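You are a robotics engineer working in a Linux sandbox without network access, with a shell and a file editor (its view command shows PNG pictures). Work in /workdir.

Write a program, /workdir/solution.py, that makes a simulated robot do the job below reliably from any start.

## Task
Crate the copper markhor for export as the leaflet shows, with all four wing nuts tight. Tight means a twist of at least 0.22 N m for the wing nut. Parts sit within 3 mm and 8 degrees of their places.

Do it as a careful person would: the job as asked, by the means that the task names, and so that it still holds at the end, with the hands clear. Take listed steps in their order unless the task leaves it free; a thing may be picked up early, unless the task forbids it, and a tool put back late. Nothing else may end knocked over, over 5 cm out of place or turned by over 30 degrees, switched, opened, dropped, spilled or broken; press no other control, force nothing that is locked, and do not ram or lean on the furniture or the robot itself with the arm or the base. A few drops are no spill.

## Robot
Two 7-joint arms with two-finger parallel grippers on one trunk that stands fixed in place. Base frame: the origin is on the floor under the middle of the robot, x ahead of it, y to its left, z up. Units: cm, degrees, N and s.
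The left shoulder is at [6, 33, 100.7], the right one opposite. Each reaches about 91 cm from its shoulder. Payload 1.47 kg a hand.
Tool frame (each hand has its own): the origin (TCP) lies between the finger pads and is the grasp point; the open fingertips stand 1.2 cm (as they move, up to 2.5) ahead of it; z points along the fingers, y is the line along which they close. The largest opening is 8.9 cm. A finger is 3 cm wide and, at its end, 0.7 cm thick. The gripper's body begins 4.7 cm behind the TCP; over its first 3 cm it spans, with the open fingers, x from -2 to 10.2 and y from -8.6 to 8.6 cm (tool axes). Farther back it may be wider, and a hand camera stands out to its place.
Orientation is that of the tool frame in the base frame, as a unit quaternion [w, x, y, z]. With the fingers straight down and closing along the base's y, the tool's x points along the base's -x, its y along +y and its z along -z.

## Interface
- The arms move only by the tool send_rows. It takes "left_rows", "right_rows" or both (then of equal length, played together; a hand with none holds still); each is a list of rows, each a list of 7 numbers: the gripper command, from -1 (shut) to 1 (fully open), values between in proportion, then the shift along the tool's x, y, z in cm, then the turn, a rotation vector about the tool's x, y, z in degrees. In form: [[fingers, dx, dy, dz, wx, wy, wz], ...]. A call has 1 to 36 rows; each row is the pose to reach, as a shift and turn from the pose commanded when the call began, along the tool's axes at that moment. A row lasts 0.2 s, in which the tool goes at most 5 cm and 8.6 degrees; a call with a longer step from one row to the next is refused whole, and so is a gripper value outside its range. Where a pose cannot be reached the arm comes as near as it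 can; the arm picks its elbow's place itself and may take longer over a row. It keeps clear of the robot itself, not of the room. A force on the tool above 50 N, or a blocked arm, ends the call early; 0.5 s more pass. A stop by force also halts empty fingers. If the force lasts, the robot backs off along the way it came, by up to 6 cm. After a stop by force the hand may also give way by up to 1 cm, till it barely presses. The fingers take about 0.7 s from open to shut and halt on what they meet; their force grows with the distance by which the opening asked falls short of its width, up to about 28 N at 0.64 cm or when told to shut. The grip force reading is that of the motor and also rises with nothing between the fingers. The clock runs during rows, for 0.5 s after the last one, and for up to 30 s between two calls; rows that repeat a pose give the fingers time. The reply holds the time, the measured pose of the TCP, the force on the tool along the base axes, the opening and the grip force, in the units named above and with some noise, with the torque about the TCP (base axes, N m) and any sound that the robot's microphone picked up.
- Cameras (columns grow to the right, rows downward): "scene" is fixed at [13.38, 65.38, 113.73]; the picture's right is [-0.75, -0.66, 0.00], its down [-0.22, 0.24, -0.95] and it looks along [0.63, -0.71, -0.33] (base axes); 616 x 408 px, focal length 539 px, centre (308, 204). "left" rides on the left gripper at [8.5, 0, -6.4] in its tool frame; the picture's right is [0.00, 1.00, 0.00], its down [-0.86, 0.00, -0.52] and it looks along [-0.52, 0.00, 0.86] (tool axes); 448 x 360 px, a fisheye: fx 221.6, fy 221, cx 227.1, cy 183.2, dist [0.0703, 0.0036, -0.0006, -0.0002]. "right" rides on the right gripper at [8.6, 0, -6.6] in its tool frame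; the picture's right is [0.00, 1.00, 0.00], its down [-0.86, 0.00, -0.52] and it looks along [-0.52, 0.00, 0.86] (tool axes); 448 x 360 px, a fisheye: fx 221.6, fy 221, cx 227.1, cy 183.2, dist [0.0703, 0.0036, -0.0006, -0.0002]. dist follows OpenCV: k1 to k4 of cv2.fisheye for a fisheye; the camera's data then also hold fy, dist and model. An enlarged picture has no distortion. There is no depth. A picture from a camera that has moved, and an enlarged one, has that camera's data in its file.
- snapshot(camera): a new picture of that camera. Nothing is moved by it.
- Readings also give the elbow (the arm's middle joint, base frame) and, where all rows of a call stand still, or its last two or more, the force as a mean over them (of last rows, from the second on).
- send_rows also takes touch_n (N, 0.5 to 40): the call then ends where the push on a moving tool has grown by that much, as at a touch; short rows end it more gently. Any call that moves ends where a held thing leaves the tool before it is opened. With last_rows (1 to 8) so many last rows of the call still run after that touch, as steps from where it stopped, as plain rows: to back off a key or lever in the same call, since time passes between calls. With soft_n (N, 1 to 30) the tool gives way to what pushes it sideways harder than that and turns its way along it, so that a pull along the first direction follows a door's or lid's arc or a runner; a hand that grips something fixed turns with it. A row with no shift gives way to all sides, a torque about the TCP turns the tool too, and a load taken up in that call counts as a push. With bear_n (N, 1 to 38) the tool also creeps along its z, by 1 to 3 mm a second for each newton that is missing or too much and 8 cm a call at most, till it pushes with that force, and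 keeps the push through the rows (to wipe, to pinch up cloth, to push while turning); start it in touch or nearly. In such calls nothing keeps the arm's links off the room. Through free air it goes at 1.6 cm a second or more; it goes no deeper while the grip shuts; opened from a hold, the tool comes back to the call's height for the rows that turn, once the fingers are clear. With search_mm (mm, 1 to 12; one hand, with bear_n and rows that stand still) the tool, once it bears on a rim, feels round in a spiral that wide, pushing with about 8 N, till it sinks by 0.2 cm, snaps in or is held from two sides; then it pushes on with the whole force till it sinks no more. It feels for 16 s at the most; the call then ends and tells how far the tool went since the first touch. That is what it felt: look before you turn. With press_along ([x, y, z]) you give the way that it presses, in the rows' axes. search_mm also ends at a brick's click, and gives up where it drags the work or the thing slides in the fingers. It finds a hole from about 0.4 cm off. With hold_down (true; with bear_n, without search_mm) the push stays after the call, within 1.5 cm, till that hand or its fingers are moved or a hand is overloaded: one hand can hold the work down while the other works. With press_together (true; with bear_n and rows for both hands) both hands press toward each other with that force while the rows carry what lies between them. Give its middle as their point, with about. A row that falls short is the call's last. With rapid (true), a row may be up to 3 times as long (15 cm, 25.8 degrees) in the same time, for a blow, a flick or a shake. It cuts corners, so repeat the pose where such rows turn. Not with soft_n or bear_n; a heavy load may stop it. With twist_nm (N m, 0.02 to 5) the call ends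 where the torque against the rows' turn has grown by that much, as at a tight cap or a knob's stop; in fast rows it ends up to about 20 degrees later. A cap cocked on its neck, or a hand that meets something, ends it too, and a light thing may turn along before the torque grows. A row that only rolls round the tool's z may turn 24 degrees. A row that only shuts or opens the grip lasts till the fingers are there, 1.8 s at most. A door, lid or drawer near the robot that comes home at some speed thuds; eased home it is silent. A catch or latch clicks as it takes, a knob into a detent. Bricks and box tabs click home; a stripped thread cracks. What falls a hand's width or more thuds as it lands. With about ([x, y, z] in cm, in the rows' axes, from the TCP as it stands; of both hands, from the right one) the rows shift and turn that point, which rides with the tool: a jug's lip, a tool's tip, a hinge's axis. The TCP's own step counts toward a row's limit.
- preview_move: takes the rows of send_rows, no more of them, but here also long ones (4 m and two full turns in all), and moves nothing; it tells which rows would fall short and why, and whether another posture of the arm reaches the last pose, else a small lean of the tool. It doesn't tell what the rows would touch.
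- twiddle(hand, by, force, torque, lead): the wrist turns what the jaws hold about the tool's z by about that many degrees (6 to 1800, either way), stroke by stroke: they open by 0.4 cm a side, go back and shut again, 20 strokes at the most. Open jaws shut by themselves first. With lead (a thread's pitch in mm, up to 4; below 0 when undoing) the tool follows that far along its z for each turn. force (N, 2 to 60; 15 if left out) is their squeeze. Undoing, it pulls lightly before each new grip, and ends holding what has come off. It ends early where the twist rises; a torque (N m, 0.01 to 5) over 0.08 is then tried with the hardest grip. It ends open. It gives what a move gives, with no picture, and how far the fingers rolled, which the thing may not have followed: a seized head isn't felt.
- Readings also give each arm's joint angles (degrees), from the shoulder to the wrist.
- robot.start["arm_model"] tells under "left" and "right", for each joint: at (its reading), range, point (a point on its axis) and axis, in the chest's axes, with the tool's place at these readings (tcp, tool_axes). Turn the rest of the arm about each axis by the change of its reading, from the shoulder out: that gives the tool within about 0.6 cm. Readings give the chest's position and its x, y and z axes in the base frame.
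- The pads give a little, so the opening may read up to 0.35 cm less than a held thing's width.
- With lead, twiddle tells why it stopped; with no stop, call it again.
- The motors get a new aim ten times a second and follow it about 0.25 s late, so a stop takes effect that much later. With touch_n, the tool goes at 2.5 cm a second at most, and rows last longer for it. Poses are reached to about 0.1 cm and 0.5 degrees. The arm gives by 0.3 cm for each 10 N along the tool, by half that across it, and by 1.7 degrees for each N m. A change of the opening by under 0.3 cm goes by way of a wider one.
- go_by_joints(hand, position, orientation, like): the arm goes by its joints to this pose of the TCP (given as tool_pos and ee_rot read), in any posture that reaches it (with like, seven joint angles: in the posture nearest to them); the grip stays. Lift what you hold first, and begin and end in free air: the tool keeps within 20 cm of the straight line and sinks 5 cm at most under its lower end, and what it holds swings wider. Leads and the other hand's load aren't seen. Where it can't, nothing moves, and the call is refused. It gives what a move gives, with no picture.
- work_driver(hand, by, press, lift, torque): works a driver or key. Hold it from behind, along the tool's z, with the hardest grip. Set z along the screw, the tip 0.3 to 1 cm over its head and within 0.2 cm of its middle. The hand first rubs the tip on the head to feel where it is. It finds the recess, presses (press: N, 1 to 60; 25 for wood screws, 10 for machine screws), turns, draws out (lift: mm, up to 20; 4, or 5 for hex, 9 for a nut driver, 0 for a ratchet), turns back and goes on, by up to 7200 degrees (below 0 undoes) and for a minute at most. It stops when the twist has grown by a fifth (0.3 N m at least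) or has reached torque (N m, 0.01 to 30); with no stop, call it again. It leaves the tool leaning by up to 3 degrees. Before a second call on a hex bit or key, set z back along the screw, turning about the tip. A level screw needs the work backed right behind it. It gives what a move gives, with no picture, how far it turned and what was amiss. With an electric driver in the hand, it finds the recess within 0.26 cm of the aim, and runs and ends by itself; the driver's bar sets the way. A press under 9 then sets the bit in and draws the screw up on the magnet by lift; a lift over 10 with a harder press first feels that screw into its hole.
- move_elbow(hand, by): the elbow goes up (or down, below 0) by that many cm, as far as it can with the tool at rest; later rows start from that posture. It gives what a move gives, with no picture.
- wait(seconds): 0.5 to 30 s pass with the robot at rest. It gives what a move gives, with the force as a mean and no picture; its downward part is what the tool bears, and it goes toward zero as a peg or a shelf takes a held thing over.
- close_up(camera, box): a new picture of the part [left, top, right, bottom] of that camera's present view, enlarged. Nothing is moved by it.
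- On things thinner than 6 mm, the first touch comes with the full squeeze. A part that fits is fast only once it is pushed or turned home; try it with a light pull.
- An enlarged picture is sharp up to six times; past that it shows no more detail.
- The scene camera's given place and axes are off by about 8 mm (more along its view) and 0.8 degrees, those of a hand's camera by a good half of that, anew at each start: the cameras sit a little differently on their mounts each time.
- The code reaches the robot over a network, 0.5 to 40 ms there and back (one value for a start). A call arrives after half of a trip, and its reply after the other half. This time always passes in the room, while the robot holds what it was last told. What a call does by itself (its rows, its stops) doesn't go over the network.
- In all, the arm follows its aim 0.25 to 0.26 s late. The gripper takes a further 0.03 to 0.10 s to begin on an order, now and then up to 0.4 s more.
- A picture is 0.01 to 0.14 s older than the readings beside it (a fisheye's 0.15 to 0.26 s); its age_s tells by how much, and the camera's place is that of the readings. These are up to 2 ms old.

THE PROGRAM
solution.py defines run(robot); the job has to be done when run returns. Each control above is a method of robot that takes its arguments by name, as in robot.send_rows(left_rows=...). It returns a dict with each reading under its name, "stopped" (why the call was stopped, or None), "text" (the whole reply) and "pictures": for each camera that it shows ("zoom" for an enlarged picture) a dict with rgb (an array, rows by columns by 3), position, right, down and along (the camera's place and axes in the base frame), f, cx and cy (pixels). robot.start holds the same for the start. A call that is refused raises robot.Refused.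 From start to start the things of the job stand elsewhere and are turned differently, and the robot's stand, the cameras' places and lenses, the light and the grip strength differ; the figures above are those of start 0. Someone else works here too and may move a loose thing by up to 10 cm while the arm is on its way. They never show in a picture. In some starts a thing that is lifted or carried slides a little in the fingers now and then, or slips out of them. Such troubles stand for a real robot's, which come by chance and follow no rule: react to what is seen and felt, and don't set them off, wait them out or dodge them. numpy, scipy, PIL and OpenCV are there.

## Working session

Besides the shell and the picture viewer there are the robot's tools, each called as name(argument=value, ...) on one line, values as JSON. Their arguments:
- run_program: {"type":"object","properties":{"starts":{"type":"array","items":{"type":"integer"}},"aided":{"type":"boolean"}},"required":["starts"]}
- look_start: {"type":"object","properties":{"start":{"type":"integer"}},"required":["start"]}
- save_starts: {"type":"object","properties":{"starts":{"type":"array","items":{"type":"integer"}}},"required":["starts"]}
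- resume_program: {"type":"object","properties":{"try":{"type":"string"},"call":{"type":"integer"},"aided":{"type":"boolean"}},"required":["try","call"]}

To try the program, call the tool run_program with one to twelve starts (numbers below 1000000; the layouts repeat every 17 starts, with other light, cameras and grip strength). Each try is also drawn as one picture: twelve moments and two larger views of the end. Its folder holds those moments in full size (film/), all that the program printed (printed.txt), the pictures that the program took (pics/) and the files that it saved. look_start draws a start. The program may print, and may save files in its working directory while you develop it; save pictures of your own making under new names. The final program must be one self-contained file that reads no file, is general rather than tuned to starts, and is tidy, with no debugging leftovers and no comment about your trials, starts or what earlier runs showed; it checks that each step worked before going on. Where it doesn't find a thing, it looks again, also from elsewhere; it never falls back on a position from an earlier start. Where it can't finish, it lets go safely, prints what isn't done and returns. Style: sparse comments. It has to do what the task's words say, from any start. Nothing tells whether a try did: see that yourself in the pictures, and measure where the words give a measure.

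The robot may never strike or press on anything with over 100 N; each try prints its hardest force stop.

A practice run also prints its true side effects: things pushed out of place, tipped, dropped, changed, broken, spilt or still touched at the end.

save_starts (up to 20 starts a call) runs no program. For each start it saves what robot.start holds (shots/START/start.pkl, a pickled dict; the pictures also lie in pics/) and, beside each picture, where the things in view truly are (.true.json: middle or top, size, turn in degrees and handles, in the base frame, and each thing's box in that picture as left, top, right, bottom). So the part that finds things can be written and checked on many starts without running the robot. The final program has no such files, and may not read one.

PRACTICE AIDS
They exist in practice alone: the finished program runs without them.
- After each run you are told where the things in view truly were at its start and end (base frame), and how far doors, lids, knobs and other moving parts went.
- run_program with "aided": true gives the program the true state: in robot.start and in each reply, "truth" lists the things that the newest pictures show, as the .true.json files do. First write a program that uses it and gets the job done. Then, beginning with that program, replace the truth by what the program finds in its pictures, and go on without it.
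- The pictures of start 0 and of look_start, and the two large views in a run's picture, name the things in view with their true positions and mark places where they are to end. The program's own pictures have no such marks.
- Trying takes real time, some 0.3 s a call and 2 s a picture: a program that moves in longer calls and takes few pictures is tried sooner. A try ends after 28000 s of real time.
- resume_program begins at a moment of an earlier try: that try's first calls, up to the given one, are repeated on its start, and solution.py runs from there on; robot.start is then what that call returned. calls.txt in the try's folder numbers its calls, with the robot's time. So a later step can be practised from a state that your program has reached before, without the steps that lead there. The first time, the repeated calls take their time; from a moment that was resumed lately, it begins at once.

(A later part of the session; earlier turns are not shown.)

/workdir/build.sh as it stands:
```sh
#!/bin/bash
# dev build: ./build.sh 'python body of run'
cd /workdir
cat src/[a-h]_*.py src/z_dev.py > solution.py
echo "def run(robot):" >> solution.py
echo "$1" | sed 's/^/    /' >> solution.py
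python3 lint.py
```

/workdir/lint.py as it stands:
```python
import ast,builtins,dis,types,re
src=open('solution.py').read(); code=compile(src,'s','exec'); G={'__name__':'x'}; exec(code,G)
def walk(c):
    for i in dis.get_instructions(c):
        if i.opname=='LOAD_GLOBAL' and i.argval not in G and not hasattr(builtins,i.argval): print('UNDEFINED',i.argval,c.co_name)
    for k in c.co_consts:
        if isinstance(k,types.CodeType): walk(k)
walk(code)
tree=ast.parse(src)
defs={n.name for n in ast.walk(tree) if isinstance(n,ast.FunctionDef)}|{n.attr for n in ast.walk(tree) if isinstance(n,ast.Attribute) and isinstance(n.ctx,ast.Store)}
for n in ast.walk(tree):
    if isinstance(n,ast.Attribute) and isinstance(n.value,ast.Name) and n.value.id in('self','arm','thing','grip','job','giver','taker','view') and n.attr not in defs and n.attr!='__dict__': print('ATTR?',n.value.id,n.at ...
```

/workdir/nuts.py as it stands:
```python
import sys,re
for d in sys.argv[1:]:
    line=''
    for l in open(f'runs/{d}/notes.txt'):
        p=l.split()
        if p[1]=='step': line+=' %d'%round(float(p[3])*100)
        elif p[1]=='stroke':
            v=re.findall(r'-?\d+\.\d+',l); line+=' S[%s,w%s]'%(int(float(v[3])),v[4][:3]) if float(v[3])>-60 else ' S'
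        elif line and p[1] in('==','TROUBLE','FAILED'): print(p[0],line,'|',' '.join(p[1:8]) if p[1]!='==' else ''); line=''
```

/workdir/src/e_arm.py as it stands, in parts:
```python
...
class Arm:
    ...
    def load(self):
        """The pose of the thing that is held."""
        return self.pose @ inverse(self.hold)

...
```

```bash
cd /workdir && ./build.sh 'job=make_job(robot); dev(job.work); job.stand_clear()' && tail -3 solution.py && cat rep.sh && du -sh runs && df -h /workdir | tail -1
```

```text
def seed_of(robot): return int(robot.start['pictures']['scene']['rgb'].sum())
def run(robot):
    job=make_job(robot); dev(job.work); job.stand_clear()
#!/bin/bash
# notes of a run (default the newest), montage of its overlays
cd /workdir; d=$(ls -d runs/${1}* | tail -1); echo $d; grep -v "^[0-9]* found" $d/notes.txt | grep -E "${G:-.}" | tail -${T:-1000} | cut -c1-${W:-130}
ls $d/show/*.jpg >/dev/null 2>&1 && python3 mont.py tmp/a.png ${C:-4} ${S:-0.8} $(ls $d/show/*${F}*.jpg | tail -${N:-12})
3.7G	runs
/dev/vda        252G  5.1G   77G   7% /
```

run_program(starts=[1,4])

```text
start 1: the program ran to its end; ended at 2306 s after 1774 calls; force stops 0; side effects: none; picture: runs/029_start1/film.png
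truly, at the start (base frame, cm): foam bed middle [58.2, 3.6, 75.6], turned -89.0 degrees; copper markhor miniature middle [56.1, -9.0, 76.0], turned 2.0 degrees; grooved post middle [57.6, 18.8, 77.7], turned -113.0 degrees; grooved post middle [69.0, 14.6, 77.7], turned -87.0 degrees; grooved post middle [66.4, 19.5, 77.7], turned -51.0 degrees; grooved post middle [58.3, 11.1, 77.7], turned -65.0 degrees; long slat middle [72.3, 28.1, 75.8], turned -82.0 degrees; long slat middle [77.0, 25.0, 75.8], turned -90.0 degrees; long slat middle [80.5, 25.0, 75.8], turned -90.0 degrees; long slat middle [84.0, 25.0, 75.8], turned -90.0 degrees; short slat middle [56.0, 31.5, 75.8], turned -90.0 degrees; short slat middle [59.5, 31.5, 75.8], turned -90.0 degrees; short slat middle [63.0, 31.5, 75.8], turned -90.0 degrees; short slat middle [66.5, 31.5, 75.8], turned -90.0 degrees; crate lid middle [75.1, -32.7, 75.2], turned -114.0 degrees; wing nut middle [55.7, -25.4, 74.9], turned -124.0 degrees
truly, at the end (base frame, cm): foam bed middle [75.3, -5.0, 77.8], turned -90.0 degrees; copper markhor miniature middle [75.3, -5.4, 79.6], turned 0.0 degrees; grooved post middle [69.0, 4.3, 79.9], turned -93.0 degrees; grooved post middle [81.7, -14.5, 79.9], turned 0.0 degrees; grooved post middle [68.9, -14.5, 79.9], turned -91.0 degrees; grooved post middle [81.8, 4.2, 79.9], turned 2.0 degrees; long slat middle [81.8, -5.1, 78.0], turned 90.0 degrees; long slat middle [68.9, -5.1, 78.0], turned 90.0 degrees; long slat middle [68.9, -5.2, 81.7], turned 90.0 degrees; long slat middle [81.8, -5.1, 81.7], turned -90.0 degrees; short slat middle [75.4, -14.5, 78.0], turned 180.0 degrees; short slat middle [75.4, 4.2, 78.0], turned 0.0 degrees; short slat middle [75.4, -14.6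, 81.7], turned -180.0 degrees; short slat middle [75.4, 4.2, 81.7], turned 0.0 degrees; crate lid middle [75.4, -5.0, 84.8], turned -90.0 degrees; wing nut middle [68.9, -14.5, 85.3], turned -38.0 degrees
Setback: the markhor slipped out of the right hand.

start 4: the program ran to its end; ended at 2350 s after 1773 calls; force stops 1, the hardest at 50 N; side effects: none; picture: runs/029_start4/film.png
truly, at the start (base frame, cm): foam bed middle [56.7, 8.8, 75.6], turned -85.0 degrees; copper markhor miniature middle [55.9, -10.6, 76.0], turned -1.0 degrees; grooved post middle [56.3, 19.8, 77.7], turned -80.0 degrees; grooved post middle [63.1, 22.5, 77.7], turned -107.0 degrees; grooved post middle [70.0, 11.5, 77.7], turned -121.0 degrees; grooved post middle [65.3, 17.0, 77.7], turned -82.0 degrees; long slat middle [71.3, 27.9, 75.8], turned -77.0 degrees; long slat middle [90.6, 12.7, 75.8], turned -114.0 degrees; long slat middle [77.5, 27.2, 75.8], turned -85.0 degrees; long slat middle [84.1, 23.9, 75.8], turned -90.0 degrees; short slat middle [56.0, 31.5, 75.8], turned -90.0 degrees; short slat middle [59.5, 31.5, 75.8], turned -90.0 degrees; short slat middle [63.0, 31.5, 75.8], turned -90.0 degrees; short slat middle [66.5, 31.5, 75.8], turned -90.0 degrees; crate lid middle [74.0, -33.8, 75.2], turned -95.0 degrees; wing nut middle [57.0, -26.5, 74.9], turned -93.0 degrees
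truly, at the end (base frame, cm): foam bed middle [75.4, -4.9, 77.8], turned -90.0 degrees; copper markhor miniature middle [75.3, -5.3, 79.6], turned 0.0 degrees; grooved post middle [69.1, 4.5, 79.9], turned -93.0 degrees; grooved post middle [69.0, -14.3, 79.9], turned 180.0 degrees; grooved post middle [81.8, 4.4, 79.9], turned -88.0 degrees; grooved post middle [81.8, -14.3, 79.9], turned -90.0 degrees; long slat middle [69.0, -4.9, 78.0], turned -90.0 degrees; long slat middle [81.8, -4.9, 78.0], turned 90.0 degrees; long slat middle [69.0, -4.9, 81.7], turned 90.0 degrees; long slat middle [81.8, -4.9, 81.7], turned -90.0 degrees; short slat middle [75.4, -14.3, 78.0], turned 180.0 degrees; short slat middle [75.4, 4.4, 78.0], turned 0.0 degrees; short slat middle [75.4, -14.3, 81.7], turned 180.0 degrees; short slat middle [75.4, 4.4, 81.7], turned 0.0 degrees; crate lid middle [75.5, -5.0, 84.8], turned -90.0 degrees; wing nut middle [68.9, -14.2, 85.3], turned -38.0 degrees
Setback: the right arm did not get where it was sent.
Setback: the wing nut is not where it was.
Setback: the right arm did not get where it was sent.
```

```bash
cd /workdir && python3 nuts.py 029_start1 029_start4; grep -E "TROUBLE|==|~|holding|lid felt|nut |home" runs/029_start4/notes.txt | cut -c1-170 | tail -80
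```

```text
949  S S S S S S S S S S S S S[53,w1.3] 14 15 13 9 15 19 16 20 7 17 21 19 18 25 24 22 16 16 17 20 26 26 26 25 21 S[-41,w1.3] -7 22 31 36 | 
1105  S S S S S S S S S S S S S[-21,w1.3] 14 12 15 15 16 20 21 9 18 21 10 17 24 21 21 26 27 22 26 27 25 26 21 22 25 S[82,w1.3] 0 25 27 29 29 25 29 32 30 29 31 37 | 
1234  S S S S S S S S S S S S S S[56,w1.3] 12 11 3 17 16 16 14 26 21 21 22 23 23 23 21 24 27 25 29 31 26 37 | 
1357  S S S S S S S S S S S S S[25,w1.3] 13 9 17 10 16 13 16 22 26 26 24 27 25 29 28 25 30 34 36 | 
1413  4 3 0 0 -1 4 19 26 25 21 23 26 31 32 39 | 
1474  4 2 4 -4 0 13 21 26 22 27 26 22 26 29 31 29 31 34 34 37 | 
1522  5 1 6 1 -6 4 25 35 32 34 36 | 
1583  7 -2 3 -6 -2 -5 21 21 23 27 24 27 28 29 33 36 | 
1622  3 2 0 -2 -3 19 36 36 | 
1664  5 7 3 0 -2 7 25 26 40 | 
1700  6 9 3 2 -1 -4 39 | 
1743  3 2 2 3 1 5 23 33 30 38 | 
955  S S S S S S S S S S S S S[45,w1.3] 11 12 5 20 21 5 14 12 16 16 20 18 23 25 25 25 19 25 19 24 28 25 31 29 28 S[-35,w1.3] -8 -1 28 31 34 37 | 
1117  S S S S S S S S S S S S S[-19,w1.3] 8 14 13 8 16 18 15 17 19 19 24 13 25 22 19 25 19 22 24 24 26 21 26 24 27 S[82,w1.3] 0 -2 27 27 30 26 28 29 28 29 29 31 34 33 30 38 | 
1265  S S S S S S S S S S S S S S[62,w1.3] 11 15 14 15 17 18 4 20 18 22 27 24 25 25 25 23 25 27 28 33 30 33 34 32 33 S[-19,w1.3] -1 -5 -1 25 47 | 
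1380  S S S S S S S S S S S S S[29,w1.3] 16 15 15 17 17 16 24 19 24 25 24 24 28 27 31 33 36 | 
1427  -9 -1 1 -4 1 27 20 27 27 27 29 36 | 
1485  5 5 5 -6 -2 13 19 21 26 23 23 21 26 28 32 31 31 35 36 | 
1520  4 1 5 1 1 6 36 | 
1578  9 -1 0 3 -3 8 24 20 21 25 25 26 25 25 31 31 33 32 39 | 
1623  8 -1 -3 -3 -6 15 34 32 29 36 | 
1662  2 -1 6 -4 1 -5 26 70 | 
1701  2 2 2 0 -8 3 33 50 | 
1743  7 3 -4 0 -9 5 34 29 40 | 
701   off wing nut [0.18 0.31 0.39 32.14]
701 == 18 built; real 895 s, clock 860
705   ~ row 4 (right hand): the force on the tool passed its limit at 50 N (the readings are from after the stop) []
705 TROUBLE the right arm did not get where it was sent
720 guess wing nut 0.48 [54.44 -32.41 75.02] 19.65
729 examine wing nut 0.96 [54.48 -32.82 74.88] 1.10
729 choose wing nut right <0.00 0.00 2.85|180.0 0.0 0.0> <63.86 -14.45 84.61|0.0 0.0 1.0> 0.68
740 check wing nut 0.00 <0.00 -0.00 0.00|0.0 0.0 -0.0>
740 TROUBLE the wing nut is not where it was
755 guess wing nut 0.39 [37.77 -20.40 74.74] 8.83
759   ~ out of reach
759 TROUBLE the right arm did not get where it was sent
772 guess wing nut 0.63 [59.73 -30.64 74.38] 92.26
781 examine wing nut 0.93 [59.13 -30.17 74.84] 0.32
781 choose wing nut right <0.00 0.00 2.85|180.0 0.0 0.0> <63.89 -14.47 84.61|0.0 0.0 1.0> 0.68
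792 check wing nut 0.99 <-0.03 0.03 0.00|-0.0 -0.0 -0.2>
796 gripped wing nut 1.39 <0.05 -0.10 -0.01|-0.2 0.2 -0.2> [-0.60 -0.80 -0.10]
803 sight wing nut 0.89 <-0.05 0.07 -0.09|-0.0 -0.1 4.7>
813 sight wing nut 0.94 <0.01 0.02 -0.00|-0.0 0.1 -0.3>
813   off wing nut [0.07 0.15 0.06 5.02]
819 sight wing nut 0.93 <-0.07 0.13 -0.06|-0.1 0.1 -4.8>
819   off wing nut [0.07 0.13 0.23 58.02]
819 == 19 built; real 1133 s, clock 1073
830 nut [0.83] <-0.15 0.07 0.52|0.0 0.0 129.7>
837 holding [0.02 0.03 -1.25] [-4.00 2.60 8.50]
839 lid felt 0.16
902   ~ row 5 (right hand): the torque grew by the amount asked []
938   ~ row 2 (right hand): the torque grew by the amount asked []
955 == 19 built; real 1816 s, clock 1265
968 nut [0.98] <-0.04 0.12 0.27|0.0 0.0 142.9>
975 holding [0.05 -0.01 -1.21] [-3.10 -1.00 6.80]
977 lid felt 0.05
1040   ~ row 10 (left hand): the torque grew by the amount asked []
1072   ~ row 2 (left hand): the torque grew by the amount asked []
1117 == 19 built; real 2595 s, clock 1480
1130 nut [0.84] <-0.01 0.15 0.51|0.0 0.0 146.6>
1137 holding [0.06 0.01 -1.18] [-3.10 -0.90 8.40]
1139 lid felt 0.05
1207   ~ row 5 (left hand): the torque grew by the amount asked []
1255   ~ row 2 (left hand): the torque grew by the amount asked []
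1265 == 19 built; real 3406 s, clock 1682
1278 nut [0.95] <-0.10 -0.00 0.41|0.0 0.0 121.1>
1285 holding [0.04 0.02 -1.32] [-1.90 2.20 10.00]
1287 lid felt 0.15
1350   ~ row 7 (right hand): the torque grew by the amount asked []
1380 == 19 built; real 4286 s, clock 1855
1393 nut [0.88] <-0.14 0.08 -0.16|0.0 0.0 -12.0>
1400 holding [0.05 0.07 -1.31] [-2.70 1.90 7.70]
1402 lid felt 0.15
1427 == 19 built; real 4492 s, clock 1914
1440 nut [1.00] <0.02 0.11 -0.17|0.0 0.0 30.6>
1447 holding [0.03 0.03 -1.19] [-2.20 -1.70 7.30]
1449 lid felt 0.03
1485 == 19 built; real 4780 s, clock 1980
1498 nut [0.96] <-0.02 0.16 -0.07|0.0 0.0 135.3>
1505 holding [0.04 -0.07 -1.20] [-2.10 0.40 6.80]
1506 lid felt -0.00
1520 == 19 built; real 4942 s, clock 2027
1533 nut [0.99] <-0.08 0.04 -0.09|0.0 0.0 17.4>
1540 holding [0.10 -0.01 -1.32] [-1.40 1.20 8.00]
1542 lid felt 0.13
1578 == 19 built; real 5263 s, clock 2097
1591 nut [0.89] <-0.19 0.09 -0.14|0.0 0.0 151.2>
1598 holding [0.15 0.03 -1.29] [-1.60 1.50 7.10]
1600 lid felt 0.14
1623 == 19 built; real 5468 s, clock 2154
1636 nut [1.00] <-0.01 0.10 -0.23|0.0 0.0 -5.7>
1643 holding [-0.02 0.04 -1.21] [-3.00 -0.50 8.00]
1645 lid felt 0.00
1662 == 19 built; real 5627 s, clock 2201
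1675 nut [0.98] <0.01 0.14 -0.01|0.0 0.0 135.8>
1682 holding [0.04 0.07 -1.21] [-5.00 -1.30 9.80]
1684 lid felt -0.00
1701 == 19 built; real 5781 s, clock 2251
1714 nut [0.97] <-0.09 0.03 -0.06|0.0 0.0 160.7>
1721 holding [0.05 0.02 -1.28] [-3.50 1.40 7.30]
1723 lid felt 0.19
1743 == 19 built; real 5943 s, clock 2306
1770 home <-0.02 -0.00 -0.06|0.0 0.0 -0.2>
1770 == 19 built; real 5989 s, clock 2346
```

View /workdir/runs/029_start4/film.png

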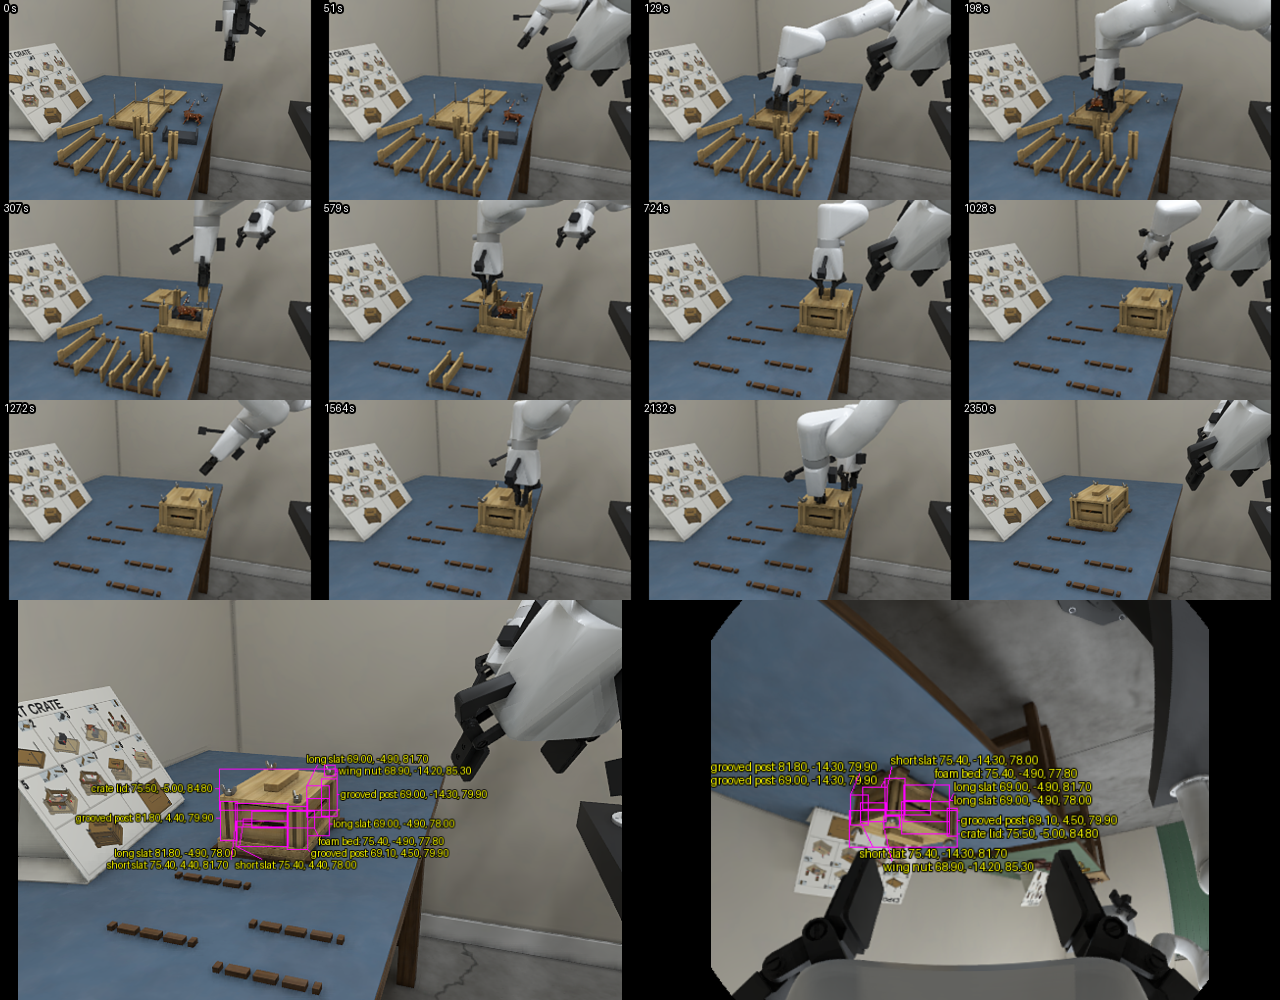

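```bash
cd /workdir && for r in 028_start4 029_start1; do echo $r; grep "==" runs/$r/notes.txt | tr '\n' ';' | sed 's/ built; real//g; s/== //g; s/ s, clock//g'; echo; done; sed -n '845,862p' runs/029_start4/texts.txt | cut -c1-150; head -3 runs/029_start4/calls.txt; sed -n '845,862p' runs/029_start4/calls.txt | cut -c1-200; nproc; uptime
```

```text
028_start4
96 1 178 153;127 2 247 205;169 2 302 266;200 3 339 308;235 4 373 343;268 5 404 377;303 6 441 414;357 7 527 477;447 8 690 584;505 9 783 657;542 10 830 700;604 11 1008 807;664 12 1210 950;701 13 1269 1024;764 14 1424 1132;861 15 1669 1339;900 16 1729 1385;935 17 1785 1431;970 18 1835 1471;1009 19 1896 1521;1210 19 2525 1792;1390 19 3198 2025;1504 19 3425 2195;1616 19 3706 2364;1812 19 4124 2627;1848 19 4183 2666;1889 19 4266 2709;1940 19 4387 2788;
029_start1
107 1 139 142;167 2 205 210;205 2 248 257;233 3 279 292;266 4 313 331;297 5 351 370;330 6 382 407;363 7 428 452;398 8 470 494;433 9 514 538;466 10 559 578;502 11 609 622;536 12 652 660;570 13 702 702;617 14 776 752;659 15 855 820;702 16 922 878;741 17 970 925;783 18 1023 977;821 19 1074 1021;949 19 1780 1207;1105 19 2566 1418;1234 19 3349 1603;1357 19 4314 1786;1413 19 4567 1853;1474 19 4900 1923;1522 19 5160 1982;1583 19 5462 2055;1622 19 5607 2107;1664 19 5766 2157;1700 19 5895 2205;1743 19 6065 2261;1773 19 6113 2303;
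845 send_rows {} clock: 1116.0 | left_tool_pos: [57.39, 4.29, 86.72] | left_ee_rot: [0.26, 0.965, 0.01, 0.003] | left_contact_force: [-3.5, 1.0, 8.1] 
846 send_rows {} clock: 1117.1 | left_tool_pos: [57.41, 4.29, 86.72] | left_ee_rot: [0.26, 0.965, 0.01, 0.003] | left_contact_force: [-2.5, 1.1, 8.7] 
847 send_rows {'twist_nm': 0.15, 'bear_n': 1.5} clock: 1120.0 | left_tool_pos: [57.41, 4.29, 86.72] | left_ee_rot: [0.26, 0.965, 0.01, 0.005] | left_c
848 send_rows {} clock: 1121.0 | left_tool_pos: [57.41, 4.29, 86.72] | left_ee_rot: [0.26, 0.965, 0.01, 0.005] | left_contact_force: [-1.5, 0.8, 7.1] 
849 send_rows {} clock: 1123.3 | left_tool_pos: [57.41, 4.29, 86.72] | left_ee_rot: [0.26, 0.965, 0.01, 0.005] | left_contact_force: [-1.1, 1.6, 7.6] 
850 send_rows {} clock: 1124.2 | left_tool_pos: [57.41, 4.29, 86.72] | left_ee_rot: [0.26, 0.965, 0.01, 0.005] | left_contact_force: [-2.1, 1.4, 7.8] 
851 send_rows {} clock: 1125.3 | left_tool_pos: [57.41, 4.29, 86.72] | left_ee_rot: [0.26, 0.965, 0.01, 0.005] | left_contact_force: [-1.4, 1.3, 7.3] 
852 send_rows {'twist_nm': 0.15} clock: 1128.5 | left_tool_pos: [57.41, 4.29, 86.72] | left_ee_rot: [0.261, 0.965, 0.01, 0.004] | left_contact_force: 
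853 send_rows {} clock: 1129.4 | left_tool_pos: [57.41, 4.29, 86.72] | left_ee_rot: [0.261, 0.965, 0.01, 0.004] | left_contact_force: [-1.5, 1.6, 8.7]
854 send_rows {} clock: 1131.8 | left_tool_pos: [57.41, 4.29, 86.72] | left_ee_rot: [0.26, 0.965, 0.01, 0.005] | left_contact_force: [-2.0, 0.6, 7.6] 
855 send_rows {} clock: 1132.7 | left_tool_pos: [57.42, 4.29, 86.72] | left_ee_rot: [0.26, 0.965, 0.01, 0.005] | left_contact_force: [-1.6, 1.3, 7.5] 
856 send_rows {} clock: 1133.8 | left_tool_pos: [57.42, 4.28, 86.72] | left_ee_rot: [0.26, 0.965, 0.01, 0.005] | left_contact_force: [-1.2, 1.2, 8.0] 
857 send_rows {'twist_nm': 0.15} clock: 1136.8 | left_tool_pos: [57.42, 4.28, 86.72] | left_ee_rot: [0.26, 0.965, 0.01, 0.005] | left_contact_force: [
858 send_rows {} clock: 1137.7 | left_tool_pos: [57.42, 4.28, 86.72] | left_ee_rot: [0.26, 0.965, 0.01, 0.005] | left_contact_force: [-0.9, 1.2, 8.1] 
859 send_rows {} clock: 1140.0 | left_tool_pos: [57.42, 4.28, 86.72] | left_ee_rot: [0.26, 0.965, 0.01, 0.005] | left_contact_force: [-1.8, 1.9, 7.8] 
860 send_rows {} clock: 1141.0 | left_tool_pos: [57.42, 4.28, 86.72] | left_ee_rot: [0.26, 0.965, 0.01, 0.005] | left_contact_force: [-1.3, 0.5, 8.2] 
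861 send_rows {} clock: 1142.1 | left_tool_pos: [57.43, 4.28, 86.71] | left_ee_rot: [0.26, 0.965, 0.01, 0.005] | left_contact_force: [-1.5, 1.5, 7.4] 
862 send_rows {'twist_nm': 0.15} clock: 1145.0 | left_tool_pos: [57.43, 4.28, 86.71] | left_ee_rot: [0.26, 0.965, 0.01, 0.005] | left_contact_force: [
1 5.7 s go_by_joints
2 10.2 s go_by_joints
3 11.2 s wait
845 1116.0 s send_rows
846 1117.1 s send_rows
847 1120.0 s send_rows
848 1121.0 s send_rows
849 1123.3 s send_rows
850 1124.2 s send_rows
851 1125.3 s send_rows
852 1128.5 s send_rows
853 1129.4 s send_rows
854 1131.8 s send_rows
855 1132.7 s send_rows
856 1133.8 s send_rows
857 1136.8 s send_rows
858 1137.7 s send_rows
859 1140.0 s send_rows
860 1141.0 s send_rows
861 1142.1 s send_rows
862 1145.0 s send_rows
2
 02:18:02 up  9:04,  0 users,  load average: 0.53, 0.29, 0.10
```

```bash
cd /workdir && sed -n '/^686 /,/^760 /p' runs/029_start4/notes.txt | cut -c1-170 | head -60; grep -E "^70[1-6] " runs/029_start4/texts.txt | cut -c1-900; sed -n '699,706p' runs/029_start4/calls.txt | cut -c1-400
```

```text
701 close_up {'camera': 'left', 'box': [160, 162, 230, 232]} 6.17 times; it has an f, cx and cy of its own
702 send_rows {} clock: 862.6 | left_tool_pos: [37.99, 33.02, 100.66] | left_ee_rot: [0.268, 0.438, 0.847, -0.138] | left_contact_force: [0.1, 0.2, 0.5] | left_wrist_torque: [0.01, -0.06, 0.01] | left_gripper_width: 8.89 | left_gripper_force: 0.0 | left_joint angles: [-10.7, -42.9, -8.9, 153.7, 31.5, 61.2, 93.7] | left_elbow: [-9.98, 30.98, 125.55] | right_tool_pos: [51.0, 4.14, 91.97] | right_ee_rot: [0.001, 0.264, 0.965, 0.001] | right_contact_force: [-0.2, 0.0, -0.3] | right_wrist_torque: [0.01, 0.02, -0.04] | right_gripper_width: 2.4 | right_gripper_force: 0.1 | right_joint angles: [8.1, 29.1, 39.2, 92.7, -19.9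, 65.1, -97.3] | right_elbow: [23.06, -27.31, 124.42] | right joints allow a turn about the tool's z of: [290.0, -100.0] | chest position: [0.02, 0.02, 100.7] | chest axes: [[1.0, 0.0, 0.0], [0.0, 1.0, 0.0], [0.0, 0.0, 1.0]]
703 go_by_joints {'hand': 'right', 'position': [55.44959109878056, -15.372903068754947, 92.47054991846822], 'orientation': [-0.03539960030816378, 0.9638653861263793, 0.16654202547329033, 0.20487591238777142], 'like': [19.61226728045515, 0.23999361798527474, 2.8212371950771085e-06, 133.44940076043676, -0.001023915111748381, 22.30995105133114, 0.011591473852082802]} clock: 865.3 | left_tool_pos: [38.0, 33.02, 100.66] | left_ee_rot: [0.268, 0.438, 0.847, -0.138] | left_contact_force: [-1.1, -0.1, 0.5] | left_wrist_torque: [0.0, 0.0, -0.03] | left_gripper_width: 8.89 | left_gripper_force: 0.0 | left_joint angles: [-10.7, -42.9, -8.9, 153.7, 31.5, 61.2, 93.7] | left_elbow: [-9.98, 30.98, 125.55] | right_tool_pos: [55.44, -15.38, 92.5] | right_ee_rot: [-0.036, 0.964, 0.167, 0.205] | right_contact_force: [-0.4, -0.5, 0.0] | right_wrist_torque: [-0.01, 0.0, 0.0] | right_gripper_width: 2.4 | righ
704 send_rows {} clock: 866.2 | left_tool_pos: [37.99, 33.03, 100.67] | left_ee_rot: [0.268, 0.438, 0.847, -0.138] | left_contact_force: [0.3, -1.1, -0.2] | left_mean force: [0.01, -0.24, 0.32] | left_wrist_torque: [-0.01, -0.01, 0.01] | left_gripper_width: 8.89 | left_gripper_force: 0.0 | left_joint angles: [-10.7, -42.9, -8.9, 153.7, 31.5, 61.2, 93.7] | left_elbow: [-9.98, 30.98, 125.55] | right_tool_pos: [55.43, -15.37, 92.5] | right_ee_rot: [-0.036, 0.964, 0.167, 0.205] | right_contact_force: [0.0, -0.3, 0.4] | right_mean force: [0.21, 0.09, -0.02] | right_wrist_torque: [0.0, 0.01, -0.01] | right_gripper_width: 0.0 | right_gripper_force: 22.2 | right_joint angles: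 [14.2, 0.2, 5.5, 133.4, 0.0, 22.3, 0.0] | right_elbow: [11.15, -31.13, 129.65] | right joints allow a turn about the tool's z of: [170.0, -170.0] | chest position: [0.02, 0.02, 100.7] | chest axes: [[1.0, 0.0, 0.0], [0.0, 1
705 send_rows {} clock: 867.5 | left_tool_pos: [37.99, 33.03, 100.66] | left_ee_rot: [0.268, 0.438, 0.847, -0.138] | left_contact_force: [-0.8, -0.3, 0.1] | left_wrist_torque: [-0.03, 0.0, 0.0] | left_gripper_width: 8.89 | left_gripper_force: 0.0 | left_joint angles: [-10.7, -42.9, -8.9, 153.7, 31.5, 61.1, 93.7] | left_elbow: [-9.98, 30.98, 125.55] | right_tool_pos: [55.47, -15.34, 87.24] | right_ee_rot: [-0.036, 0.964, 0.167, 0.205] | right_contact_force: [-0.5, -0.5, 2.8] | right_wrist_torque: [-0.01, 0.04, 0.01] | right_gripper_width: 0.0 | right_gripper_force: 21.5 | right_joint angles: [14.3, 6.7, 5.2, 136.0, -1.9, 13.4, 1.4] | right_elbow: [14.24, -30.34, 129.11] | right joints allow a turn about the tool's z of: [180.0, -220.0] | chest position: [0.02, 0.02, 100.7] | chest axes: [[1.0, 0.0, 0.0001], [0.0, 1.0, 0.0], [-0.0001, 0.0, 1.0]] | stops so far: 1, the hardest at 50 N | sto
706 send_rows {} clock: 868.4 | left_tool_pos: [38.0, 33.02, 100.66] | left_ee_rot: [0.268, 0.438, 0.847, -0.138] | left_contact_force: [-1.1, -0.1, 0.2] | left_wrist_torque: [-0.02, 0.01, -0.01] | left_gripper_width: 8.89 | left_gripper_force: 0.1 | left_joint angles: [-10.7, -42.9, -8.9, 153.7, 31.5, 61.2, 93.7] | left_elbow: [-9.98, 30.98, 125.55] | right_tool_pos: [55.54, -15.31, 92.46] | right_ee_rot: [-0.036, 0.964, 0.167, 0.205] | right_contact_force: [-0.7, -0.3, -0.4] | right_wrist_torque: [0.0, 0.0, -0.01] | right_gripper_width: 0.0 | right_gripper_force: 21.9 | right_joint angles: [13.9, 0.5, 5.7, 133.1, 0.0, 22.4, 0.0] | right_elbow: [11.38, -31.5, 130.01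] | right joints allow a turn about the tool's z of: [170.0, -170.0] | chest position: [0.03, 0.02, 100.7] | chest axes: [[1.0, 0.0, -0.0001], [0.0, 1.0, 0.0], [0.0001, 0.0, 1.0]] | stops so far: 1, the hardest at 50 N
699 860.5 s close_up
700 861.1 s close_up
701 861.1 s close_up
702 862.6 s send_rows
703 865.3 s go_by_joints
704 866.2 s send_rows
705 867.5 s send_rows
706 868.4 s send_rows
```

```bash
cd /workdir && grep -E "found (wing|lid)" runs/029_start4/notes.txt; awk '$1>=600 && $1<=720' runs/029_start4/notes.txt | grep -E "choose|check|TROUBLE|==|gone|guess|examine" | cut -c1-170; python3 - <<'E'
import json,glob
for f in glob.glob('/workdir/shots/4/pics/*true.json')[:3]:
    for t in json.load(open(f)) if isinstance(json.load(open(f)),list) else json.load(open(f)).get('things',[]):
        if 'nut' in str(t.get('name')): print(f,t)
E
```

```text
39 found lid 0.49 0.83 <74.03 -33.65 73.83|0.0 0.0 85.9>
39 found wing nut 0.44 0.35 <54.65 -33.11 73.83|0.0 0.0 56.4>
39 found wing nut 0.44 0.53 <57.21 -26.70 73.85|0.0 0.0 89.8>
39 found wing nut 0.42 0.42 <62.00 -28.66 73.71|0.0 0.0 69.7>
39 found wing nut 0.30 0.51 <56.96 -39.54 73.76|0.0 0.0 119.4>
39 found wing nut 0.25 0.19 <49.85 -20.44 73.81|0.0 0.0 92.3>
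39 found wing nut 0.25 0.32 <49.84 -18.84 73.81|0.0 0.0 91.6>
39 found wing nut 0.23 0.37 <56.67 -14.30 73.73|0.0 0.0 73.3>
602 check wing nut 0.98 <-0.30 -0.27 0.00|0.0 0.0 -1.8>
629 == 16 built; real 795 s, clock 774
629 choose wing nut right <0.00 0.00 2.85|180.0 0.0 0.0> <63.55 4.21 84.63|0.0 0.0 0.9> 0.54
642 check wing nut 0.99 <0.01 0.20 0.00|0.0 0.0 1.7>
665 == 17 built; real 845 s, clock 814
665 choose wing nut right <0.00 0.00 2.85|180.0 0.0 0.0> <50.84 3.98 84.62|0.0 0.0 0.8> 0.59
678 check wing nut 0.99 <-0.32 -0.09 0.00|0.0 0.0 -1.6>
701 == 18 built; real 895 s, clock 860
705 TROUBLE the right arm did not get where it was sent
720 guess wing nut 0.48 [54.44 -32.41 75.02] 19.65
/workdir/shots/4/pics/000_scene.true.json {'name': 'wing nut', 'centre': [57.0, -26.5, 74.9], 'size': [3.4, 1.4, 1.8], 'yaw': -93.0, 'tilt': 0, 'foot_top_z': [74.0, 75.8], 'box': [382, 205, 388, 216]}
/workdir/shots/4/pics/000_right.true.json {'name': 'wing nut', 'centre': [57.0, -26.5, 74.9], 'size': [3.4, 1.4, 1.8], 'yaw': -93.0, 'tilt': 0, 'foot_top_z': [74.0, 75.8], 'box': [138, 193, 157, 202]}
/workdir/shots/4/pics/000_left.true.json {'name': 'wing nut', 'centre': [57.0, -26.5, 74.9], 'size': [3.4, 1.4, 1.8], 'yaw': -93.0, 'tilt': 0, 'foot_top_z': [74.0, 75.8], 'box': [40, 178, 51, 184]}
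```

```bash
cd /workdir && for d in runs/02[0-9]_start*; do echo "$d: $(grep 'found wing nut' $d/notes.txt 2>/dev/null | awk '{printf "%s/%s(%s,%s) ",$5,$6,substr($7,2,4),substr($8,1,5)}')"; done; ls runs/029_start4/views | head -30 | tr '\n' ' '; cat dv.py | head -60
```

```text
runs/020_start1: 0.45/0.50(55.9,-25.3) 0.44/0.43(60.2,-31.2) 0.38/0.53(54.8,-35.8) 0.36/0.44(60.3,-36.3) 
runs/020_start3: 0.53/0.50(57.8,-30.4) 0.48/0.50(71.0,-20.5) 0.46/0.47(64.0,-42.7) 0.45/0.45(67.4,-31.4) 0.34/0.46(67.8,-20.5) 0.32/0.46(67.9,-20.4) 0.38/0.46(67.9,-20.4) 
runs/020_start6: 0.63/0.48(59.0,-34.5) 0.60/0.58(52.0,-25.5) 0.58/0.51(58.7,-26.0) 0.56/0.51(59.6,-46.6) 
runs/021_start1: 0.46/0.54(55.9,-25.5) 0.45/0.50(60.4,-36.5) 0.40/0.53(54.8,-36.0) 0.37/0.48(60.1,-31.3) 
runs/021_start6: 0.59/0.44(58.9,-34.6) 0.58/0.52(58.7,-25.9) 0.56/0.62(51.9,-25.6) 0.53/0.51(59.6,-46.6) 
runs/022_start6: 
runs/023_start3: 0.51/0.52(57.8,-30.4) 0.47/0.45(67.4,-31.5) 0.47/0.49(64.1,-42.8) 0.47/0.42(71.1,-20.5) 
runs/023_start6: 0.66/0.47(59.0,-34.5) 0.59/0.57(52.0,-25.6) 0.56/0.51(58.8,-25.9) 0.54/0.51(59.6,-46.6) 
runs/024_start1: 0.46/0.55(55.9,-25.5) 0.45/0.46(60.2,-31.3) 0.43/0.53(54.9,-36.0) 0.40/0.55(60.3,-36.5) 
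runs/024_start6: 0.61/0.57(52.0,-25.5) 0.60/0.48(59.0,-34.5) 0.57/0.55(58.8,-25.8) 0.56/0.59(59.5,-46.6) 0.25/0.33(76.6,16.24) 0.24/0.29(80.2,16.23) 0.22/0.28(66.6,-13.1) 0.20/0.34(72.8,17.91) 0.20/0.33(76.4,18.24) 0.20/0.35(54.8,11.13) 0.19/0.34(51.0,12.46) 0.19/0.32(66.7,2.99) 0.19/0.39(80.6,16.93) 0.39/0.41(99.7,-0.37) 0.37/0.35(99.4,-0.21) 0.37/0.45(98.4,-5.70) 
runs/025_start0: 0.48/0.53(55.7,-27.7) 0.45/0.51(61.3,-23.6) 0.42/0.50(57.0,-33.9) 0.42/0.47(61.1,-37.5) 
runs/025_start1: 0.47/0.55(55.9,-25.5) 0.45/0.52(60.4,-36.4) 0.42/0.56(54.8,-36.0) 0.42/0.47(60.1,-31.3) 
runs/025_start2: 0.51/0.52(60.3,-35.0) 0.51/0.51(60.0,-22.5) 0.51/0.58(54.8,-28.2) 0.47/0.55(52.7,-40.1) 
runs/025_start4: 0.48/0.55(57.1,-26.5) 0.44/0.50(54.6,-33.0) 0.43/0.50(62.0,-28.5) 0.29/0.51(56.9,-39.4) 
runs/025_start5: 0.59/0.61(55.7,-26.5) 0.55/0.44(63.7,-37.2) 0.53/0.50(63.6,-26.0) 0.47/0.56(60.9,-43.7) 
runs/025_start6: 0.63/0.45(59.0,-34.5) 0.62/0.59(52.0,-25.5) 0.56/0.56(58.8,-25.9) 0.55/0.53(59.6,-46.6) 
runs/026_start0: 0.48/0.54(55.7,-27.7) 0.45/0.47(60.9,-37.5) 0.45/0.48(61.3,-23.6) 0.42/0.55(56.9,-33.8) 
runs/026_start1: 0.46/0.57(55.9,-25.5) 0.42/0.44(60.1,-31.2) 0.42/0.54(54.8,-36.0) 0.40/0.51(60.4,-36.5) 
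runs/026_start2: 0.54/0.58(54.8,-28.2) 0.51/0.49(60.5,-35.0) 0.50/0.50(60.0,-22.5) 0.49/0.59(52.7,-40.1) 
runs/026_start4: 0.44/0.55(57.1,-26.5) 0.43/0.48(62.1,-28.5) 0.41/0.45(54.6,-33.0) 0.29/0.46(57.0,-39.4) 
runs/026_start5: 0.57/0.55(55.7,-26.6) 0.56/0.51(63.6,-26.0) 0.56/0.51(63.6,-37.3) 0.49/0.49(60.9,-43.7) 0.58/0.50(57.1,-24.1) 0.26/0.36(74.0,5.97) 0.36/0.38(87.9,2.06) 0.35/0.39(87.6,-0.17) 0.36/0.43(87.8,1.00) 0.35/0.35(87.7,2.56) 0.34/0.35(87.6,-0.43) 0.34/0.38(87.8,4.99) 0.37/0.42(88.5,23.09) 
runs/027_start0: 0.48/0.56(55.7,-27.6) 0.46/0.52(56.9,-33.8) 0.46/0.51(61.0,-37.4) 0.46/0.45(61.2,-23.5) 
runs/027_start3: 0.53/0.52(57.8,-30.4) 0.51/0.44(64.0,-42.7) 0.48/0.46(67.4,-31.5) 0.43/0.42(71.2,-20.5) 
runs/027_start4: 0.45/0.48(62.1,-28.5) 0.43/0.55(57.1,-26.5) 0.42/0.49(54.7,-32.9) 0.30/0.51(57.0,-39.3) 
runs/027_start5: 0.59/0.55(55.7,-26.6) 0.55/0.45(63.7,-37.3) 0.53/0.52(63.6,-26.0) 0.51/0.50(60.8,-43.7) 
runs/027_start6: 0.61/0.50(58.9,-34.4) 0.58/0.57(52.0,-25.5) 0.54/0.53(58.8,-25.9) 0.52/0.56(59.6,-46.6) 
runs/028_start1: 0.47/0.59(55.9,-25.5) 0.42/0.47(60.3,-31.2) 0.41/0.57(60.4,-36.4) 0.39/0.51(54.8,-36.0) 
runs/028_start4: 0.44/0.52(57.2,-26.6) 0.42/0.41(62.0,-28.5) 0.40/0.44(54.6,-33.0) 0.35/0.47(56.9,-39.3) 
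runs/029_start1: 0.47/0.62(55.9,-25.5) 0.44/0.45(60.2,-31.2) 0.42/0.51(54.8,-36.0) 0.41/0.50(60.4,-36.4) 
runs/029_start4: 0.44/0.35(54.6,-33.1) 0.44/0.53(57.2,-26.7) 0.42/0.42(62.0,-28.6) 0.30/0.51(56.9,-39.5) 0.25/0.19(49.8,-20.4) 0.25/0.32(49.8,-18.8) 0.23/0.37(56.6,-14.3) 
0004.pkl 0007.pkl 0010.pkl 0014.pkl 0017.pkl 0021.pkl 0024.pkl 0027.pkl 0030.pkl 0033.pkl 0036.pkl 0039.pkl 0043.pkl 0047.pkl 0050.pkl 0054.pkl 0057.pkl 0060.pkl 0063.pkl 0069.pkl 0078.pkl 0079.pkl 0080.pkl 0081.pkl 0089.pkl 0090.pkl 0091.pkl 0092.pkl 0100.pkl 0101.pkl import pickle,glob,time,json,sys
for f in('a_geom','b_parts','c_vision','d_find','e_arm','f_bench'):
    try: exec(open(f'/workdir/src/{f}.py').read())
    except FileNotFoundError: pass
def note(*a): pass
def show(*a,**k): pass
np.set_printoptions(suppress=True,linewidth=170,precision=2)
def sheet(ims,cols,out='tmp/a.png',scale=1):
    h=max(i.shape[0] for i in ims);w=max(i.shape[1] for i in ims)
    M=np.zeros((h*((len(ims)+cols-1)//cols),w*cols,3),np.uint8)
    for k,i in enumerate(ims): M[k//cols*h:k//cols*h+i.shape[0],k%cols*w:k%cols*w+i.shape[1]]=i
    if scale!=1: M=cv2.resize(M,None,fx=scale,fy=scale,interpolation=cv2.INTER_AREA)
    cv2.imwrite(out,M[...,::-1])
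class Cam:
    def __init__(s,name): s.error=np.eye(4); s.name=name; s.gain=np.ones(3,np.float32)
def load(run):
    L=pickle.load(open(run+'/log.pkl','rb')); C={k:Cam(k) for k in('left','right','scene')}; V=[]
    for P in L:
        v=View(P,C[P['cam']],[(gripper_boxes(w,.2),T) for w,T in P['tools'].values()]); v.P=P; V.append(v)
    return V,C
def overlay(v,things,screens=(),scale=1):
    im=cv2.resize(v.P['rgb'],None,fx=scale,fy=scale,interpolation=cv2.INTER_CUBIC)
    for S,T in things:
        X=apply(T,S.outline(apply(inverse(T),v.eye))[0]); X=X[v.shows(X,screens)]
        for u in (v.pixels(X)+.5)*scale-.5: cv2.circle(im,tuple(np.round(u*16).astype(int)),12,(255,0,255),-1,cv2.LINE_AA,4)
    return im
def lv(f):
    d=pickle.load(open(f,'rb')); c=Cam(d['name']); c.error,c.gain=d['error'],d['gain']; v=View(d['P'],c,d['screens']); v.P=d['P']; v.given=d.get('given',v.given); return v
```

```bash
cd /workdir && for d in runs/0[12][0-9]_start*; do t=$(grep -hE 'TROUBLE' $d/notes.txt 2>/dev/null | cut -c1-70 | sed 's/TROUBLE the //' | tr '\n' ';'); [ -n "$t" ] && echo "$(basename $d): $t" | cut -c1-420; done | tail -32
```

```text
017_start0: 326 left arm was stopped: stopped in row 4 (left hand): th;348 left arm was stopped: stopped in row 8 (left hand): th;
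018_start0: 504 long slat does not go into its place;
019_start2: 290 TROUBLE something slipped out of the left hand;340 TROUBLE something slipped out of the left hand;489 long slat does not go into its place;
020_start1: 248 post does not go into its place;
020_start3: 572 lid was not gripped;586 TROUBLE there is no way to grip the lid;598 TROUBLE there is no way to grip the lid;615 wing nut was not gripped;626 TROUBLE there is no way to grip the wing nut;642 fingers met something at the wing nut;
020_start6: 69 foam is not where it was;581 crate is not where it was;
021_start1: 193 TROUBLE something slipped out of the left hand;298 crate is not where it was;
024_start1: 319 crate is not where it was;
024_start6: 810 crate is not where it was;822 TROUBLE there is no way to grip the wing nut;831 TROUBLE there is no way to grip the wing nut;
026_start1: 315 TROUBLE something slipped out of the left hand;
026_start2: 416 TROUBLE something slipped out of the left hand;570 TROUBLE something slipped out of the right hand;
026_start4: 544 crate is not where it was;
026_start5: 746 wing nut is not where it was;1085 crate is not where it was;1096 TROUBLE there is no way to grip the wing nut;1106 TROUBLE there is no way to grip the wing nut;1115 TROUBLE there is no way to grip the wing nut;1125 TROUBLE there is no way to grip the wing nut;1135 TROUBLE there is no way to grip the wing nut;
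028_start1: 417 long slat does not go into its place;495 long slat does not sit in its place;539 long slat was not gripped;756 short slat does not go into its place;1170 wing nut does not sit in its place;1229 wing nut was not gripped;1273 wing nut was not gripped;1372 wing nut does not sit in its place;1433 wing nut does not sit in its place;
028_start4: 579 long slat does not sit in its place;639 long slat does not sit in its place;739 short slat does not sit in its place;797 lid is not seen where it should be;1049 wing nut was not gripped by its hub;1663 wing nut is stuck above the lid;1703 wing nut is stuck above the lid;1762 crate is not where it was;1915 crate does not stand between its cleats;
029_start1: 118 markhor slipped out of the right hand;
029_start4: 705 right arm did not get where it was sent;740 wing nut is not where it was;759 right arm did not get where it was sent;
```

```bash
cd /workdir && for n in 902 938 939 940 941; do grep -E "^$n " runs/029_start4/texts.txt | tr '|' '\n' | grep -E "^$n|right_wrist|right_ee|right_joint a|stop|twist|turned" | tr '\n' '|' | cut -c1-700; echo; done; awk '$1>=900 && $1<=956' runs/029_start4/notes.txt | cut -c1-100 | tail -22;  python3 - <<'E'
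import pickle
s=pickle.load(open('/workdir/runs/029_start4/start.pkl','rb')); print(s['arm_model']['right']['range'])
E
```

```text
902 send_rows {'twist_nm': 0.15} clock: 1213.8 | right_ee_rot: [-0.001, 0.832, 0.555, -0.002] | right_wrist_torque: [0.07, -0.09, -0.07] | right_joint angles: [14.3, 10.0, 8.1, 121.1, -1.8, 49.2, -44.0] | stops so far: 1, the hardest at 50 N | stopped in row 5 (right hand): the torque grew by the amount asked; the commanded pose is now the measured one|

938 send_rows {'twist_nm': 0.15} clock: 1247.8 | right_ee_rot: [-0.001, 0.993, -0.118, -0.002] | right_wrist_torque: [0.05, 0.0, -0.15] | right_joint angles: [20.2, 9.9, 1.9, 121.2, -0.1, 49.0, 35.8] | stops so far: 1, the hardest at 50 N | stopped in row 2 (right hand): the torque grew by the amount asked; the commanded pose is now the measured one|

939 send_rows {} clock: 1248.8 | right_ee_rot: [-0.001, 0.99, -0.139, -0.002] | right_wrist_torque: [-0.06, -0.02, -0.08] | right_joint angles: [20.4, 9.8, 1.8, 121.3, 0.0, 49.0, 38.2] | stops so far: 1, the hardest at 50 N|

940 send_rows {} clock: 1249.7 | right_ee_rot: [-0.001, 0.986, -0.167, -0.003] | right_wrist_torque: [-0.01, 0.07, -0.01] | right_joint angles: [20.6, 9.9, 1.5, 121.2, 0.1, 49.1, 41.3] | stops so far: 1, the hardest at 50 N|

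941 send_rows {} clock: 1250.6 | right_ee_rot: [-0.001, 0.982, -0.187, -0.004] | right_wrist_torque: [-0.04, 0.02, 0.34] | right_joint angles: [20.8, 10.0, 1.3, 121.1, 0.1, 49.2, 43.7] | stops so far: 1, the hardest at 50 N|

915 step 7.27 0.23 1.33
916 step 3.85 0.25 1.33
917 step 1.15 0.25 1.33
918 step -1.89 0.25 1.33
921 step -4.91 0.19 1.33
922 step -8.04 0.25 1.33
923 step -10.93 0.19 1.33
924 step -13.93 0.24 1.33
927 step -16.92 0.28 1.33
928 step -19.56 0.25 1.33
931 step -22.98 0.31 1.33
934 step -25.73 0.29 1.33
937 step -28.73 0.28 1.33
938   ~ row 2 (right hand): the torque grew by the amount asked []
938 stroke [-0.02 -0.07 -0.04] -35.72 1.37 [0.50 0.70 0.40]
939 step -38.17 -0.08 1.37
940 step -41.41 -0.01 1.32
943 step -43.86 0.28 1.32
946 step -46.90 0.31 1.35
949 step -49.62 0.34 1.35
952 step -52.79 0.37 1.35
955 == 19 built; real 1816 s, clock 1265
[[-175.0, 175.0], [-116.0, 118.0], [-175.0, 175.0], [-3.0, 181.0], [-175.0, 175.0], [-95.0, 178.0], [-175.0, 175.0]]
```

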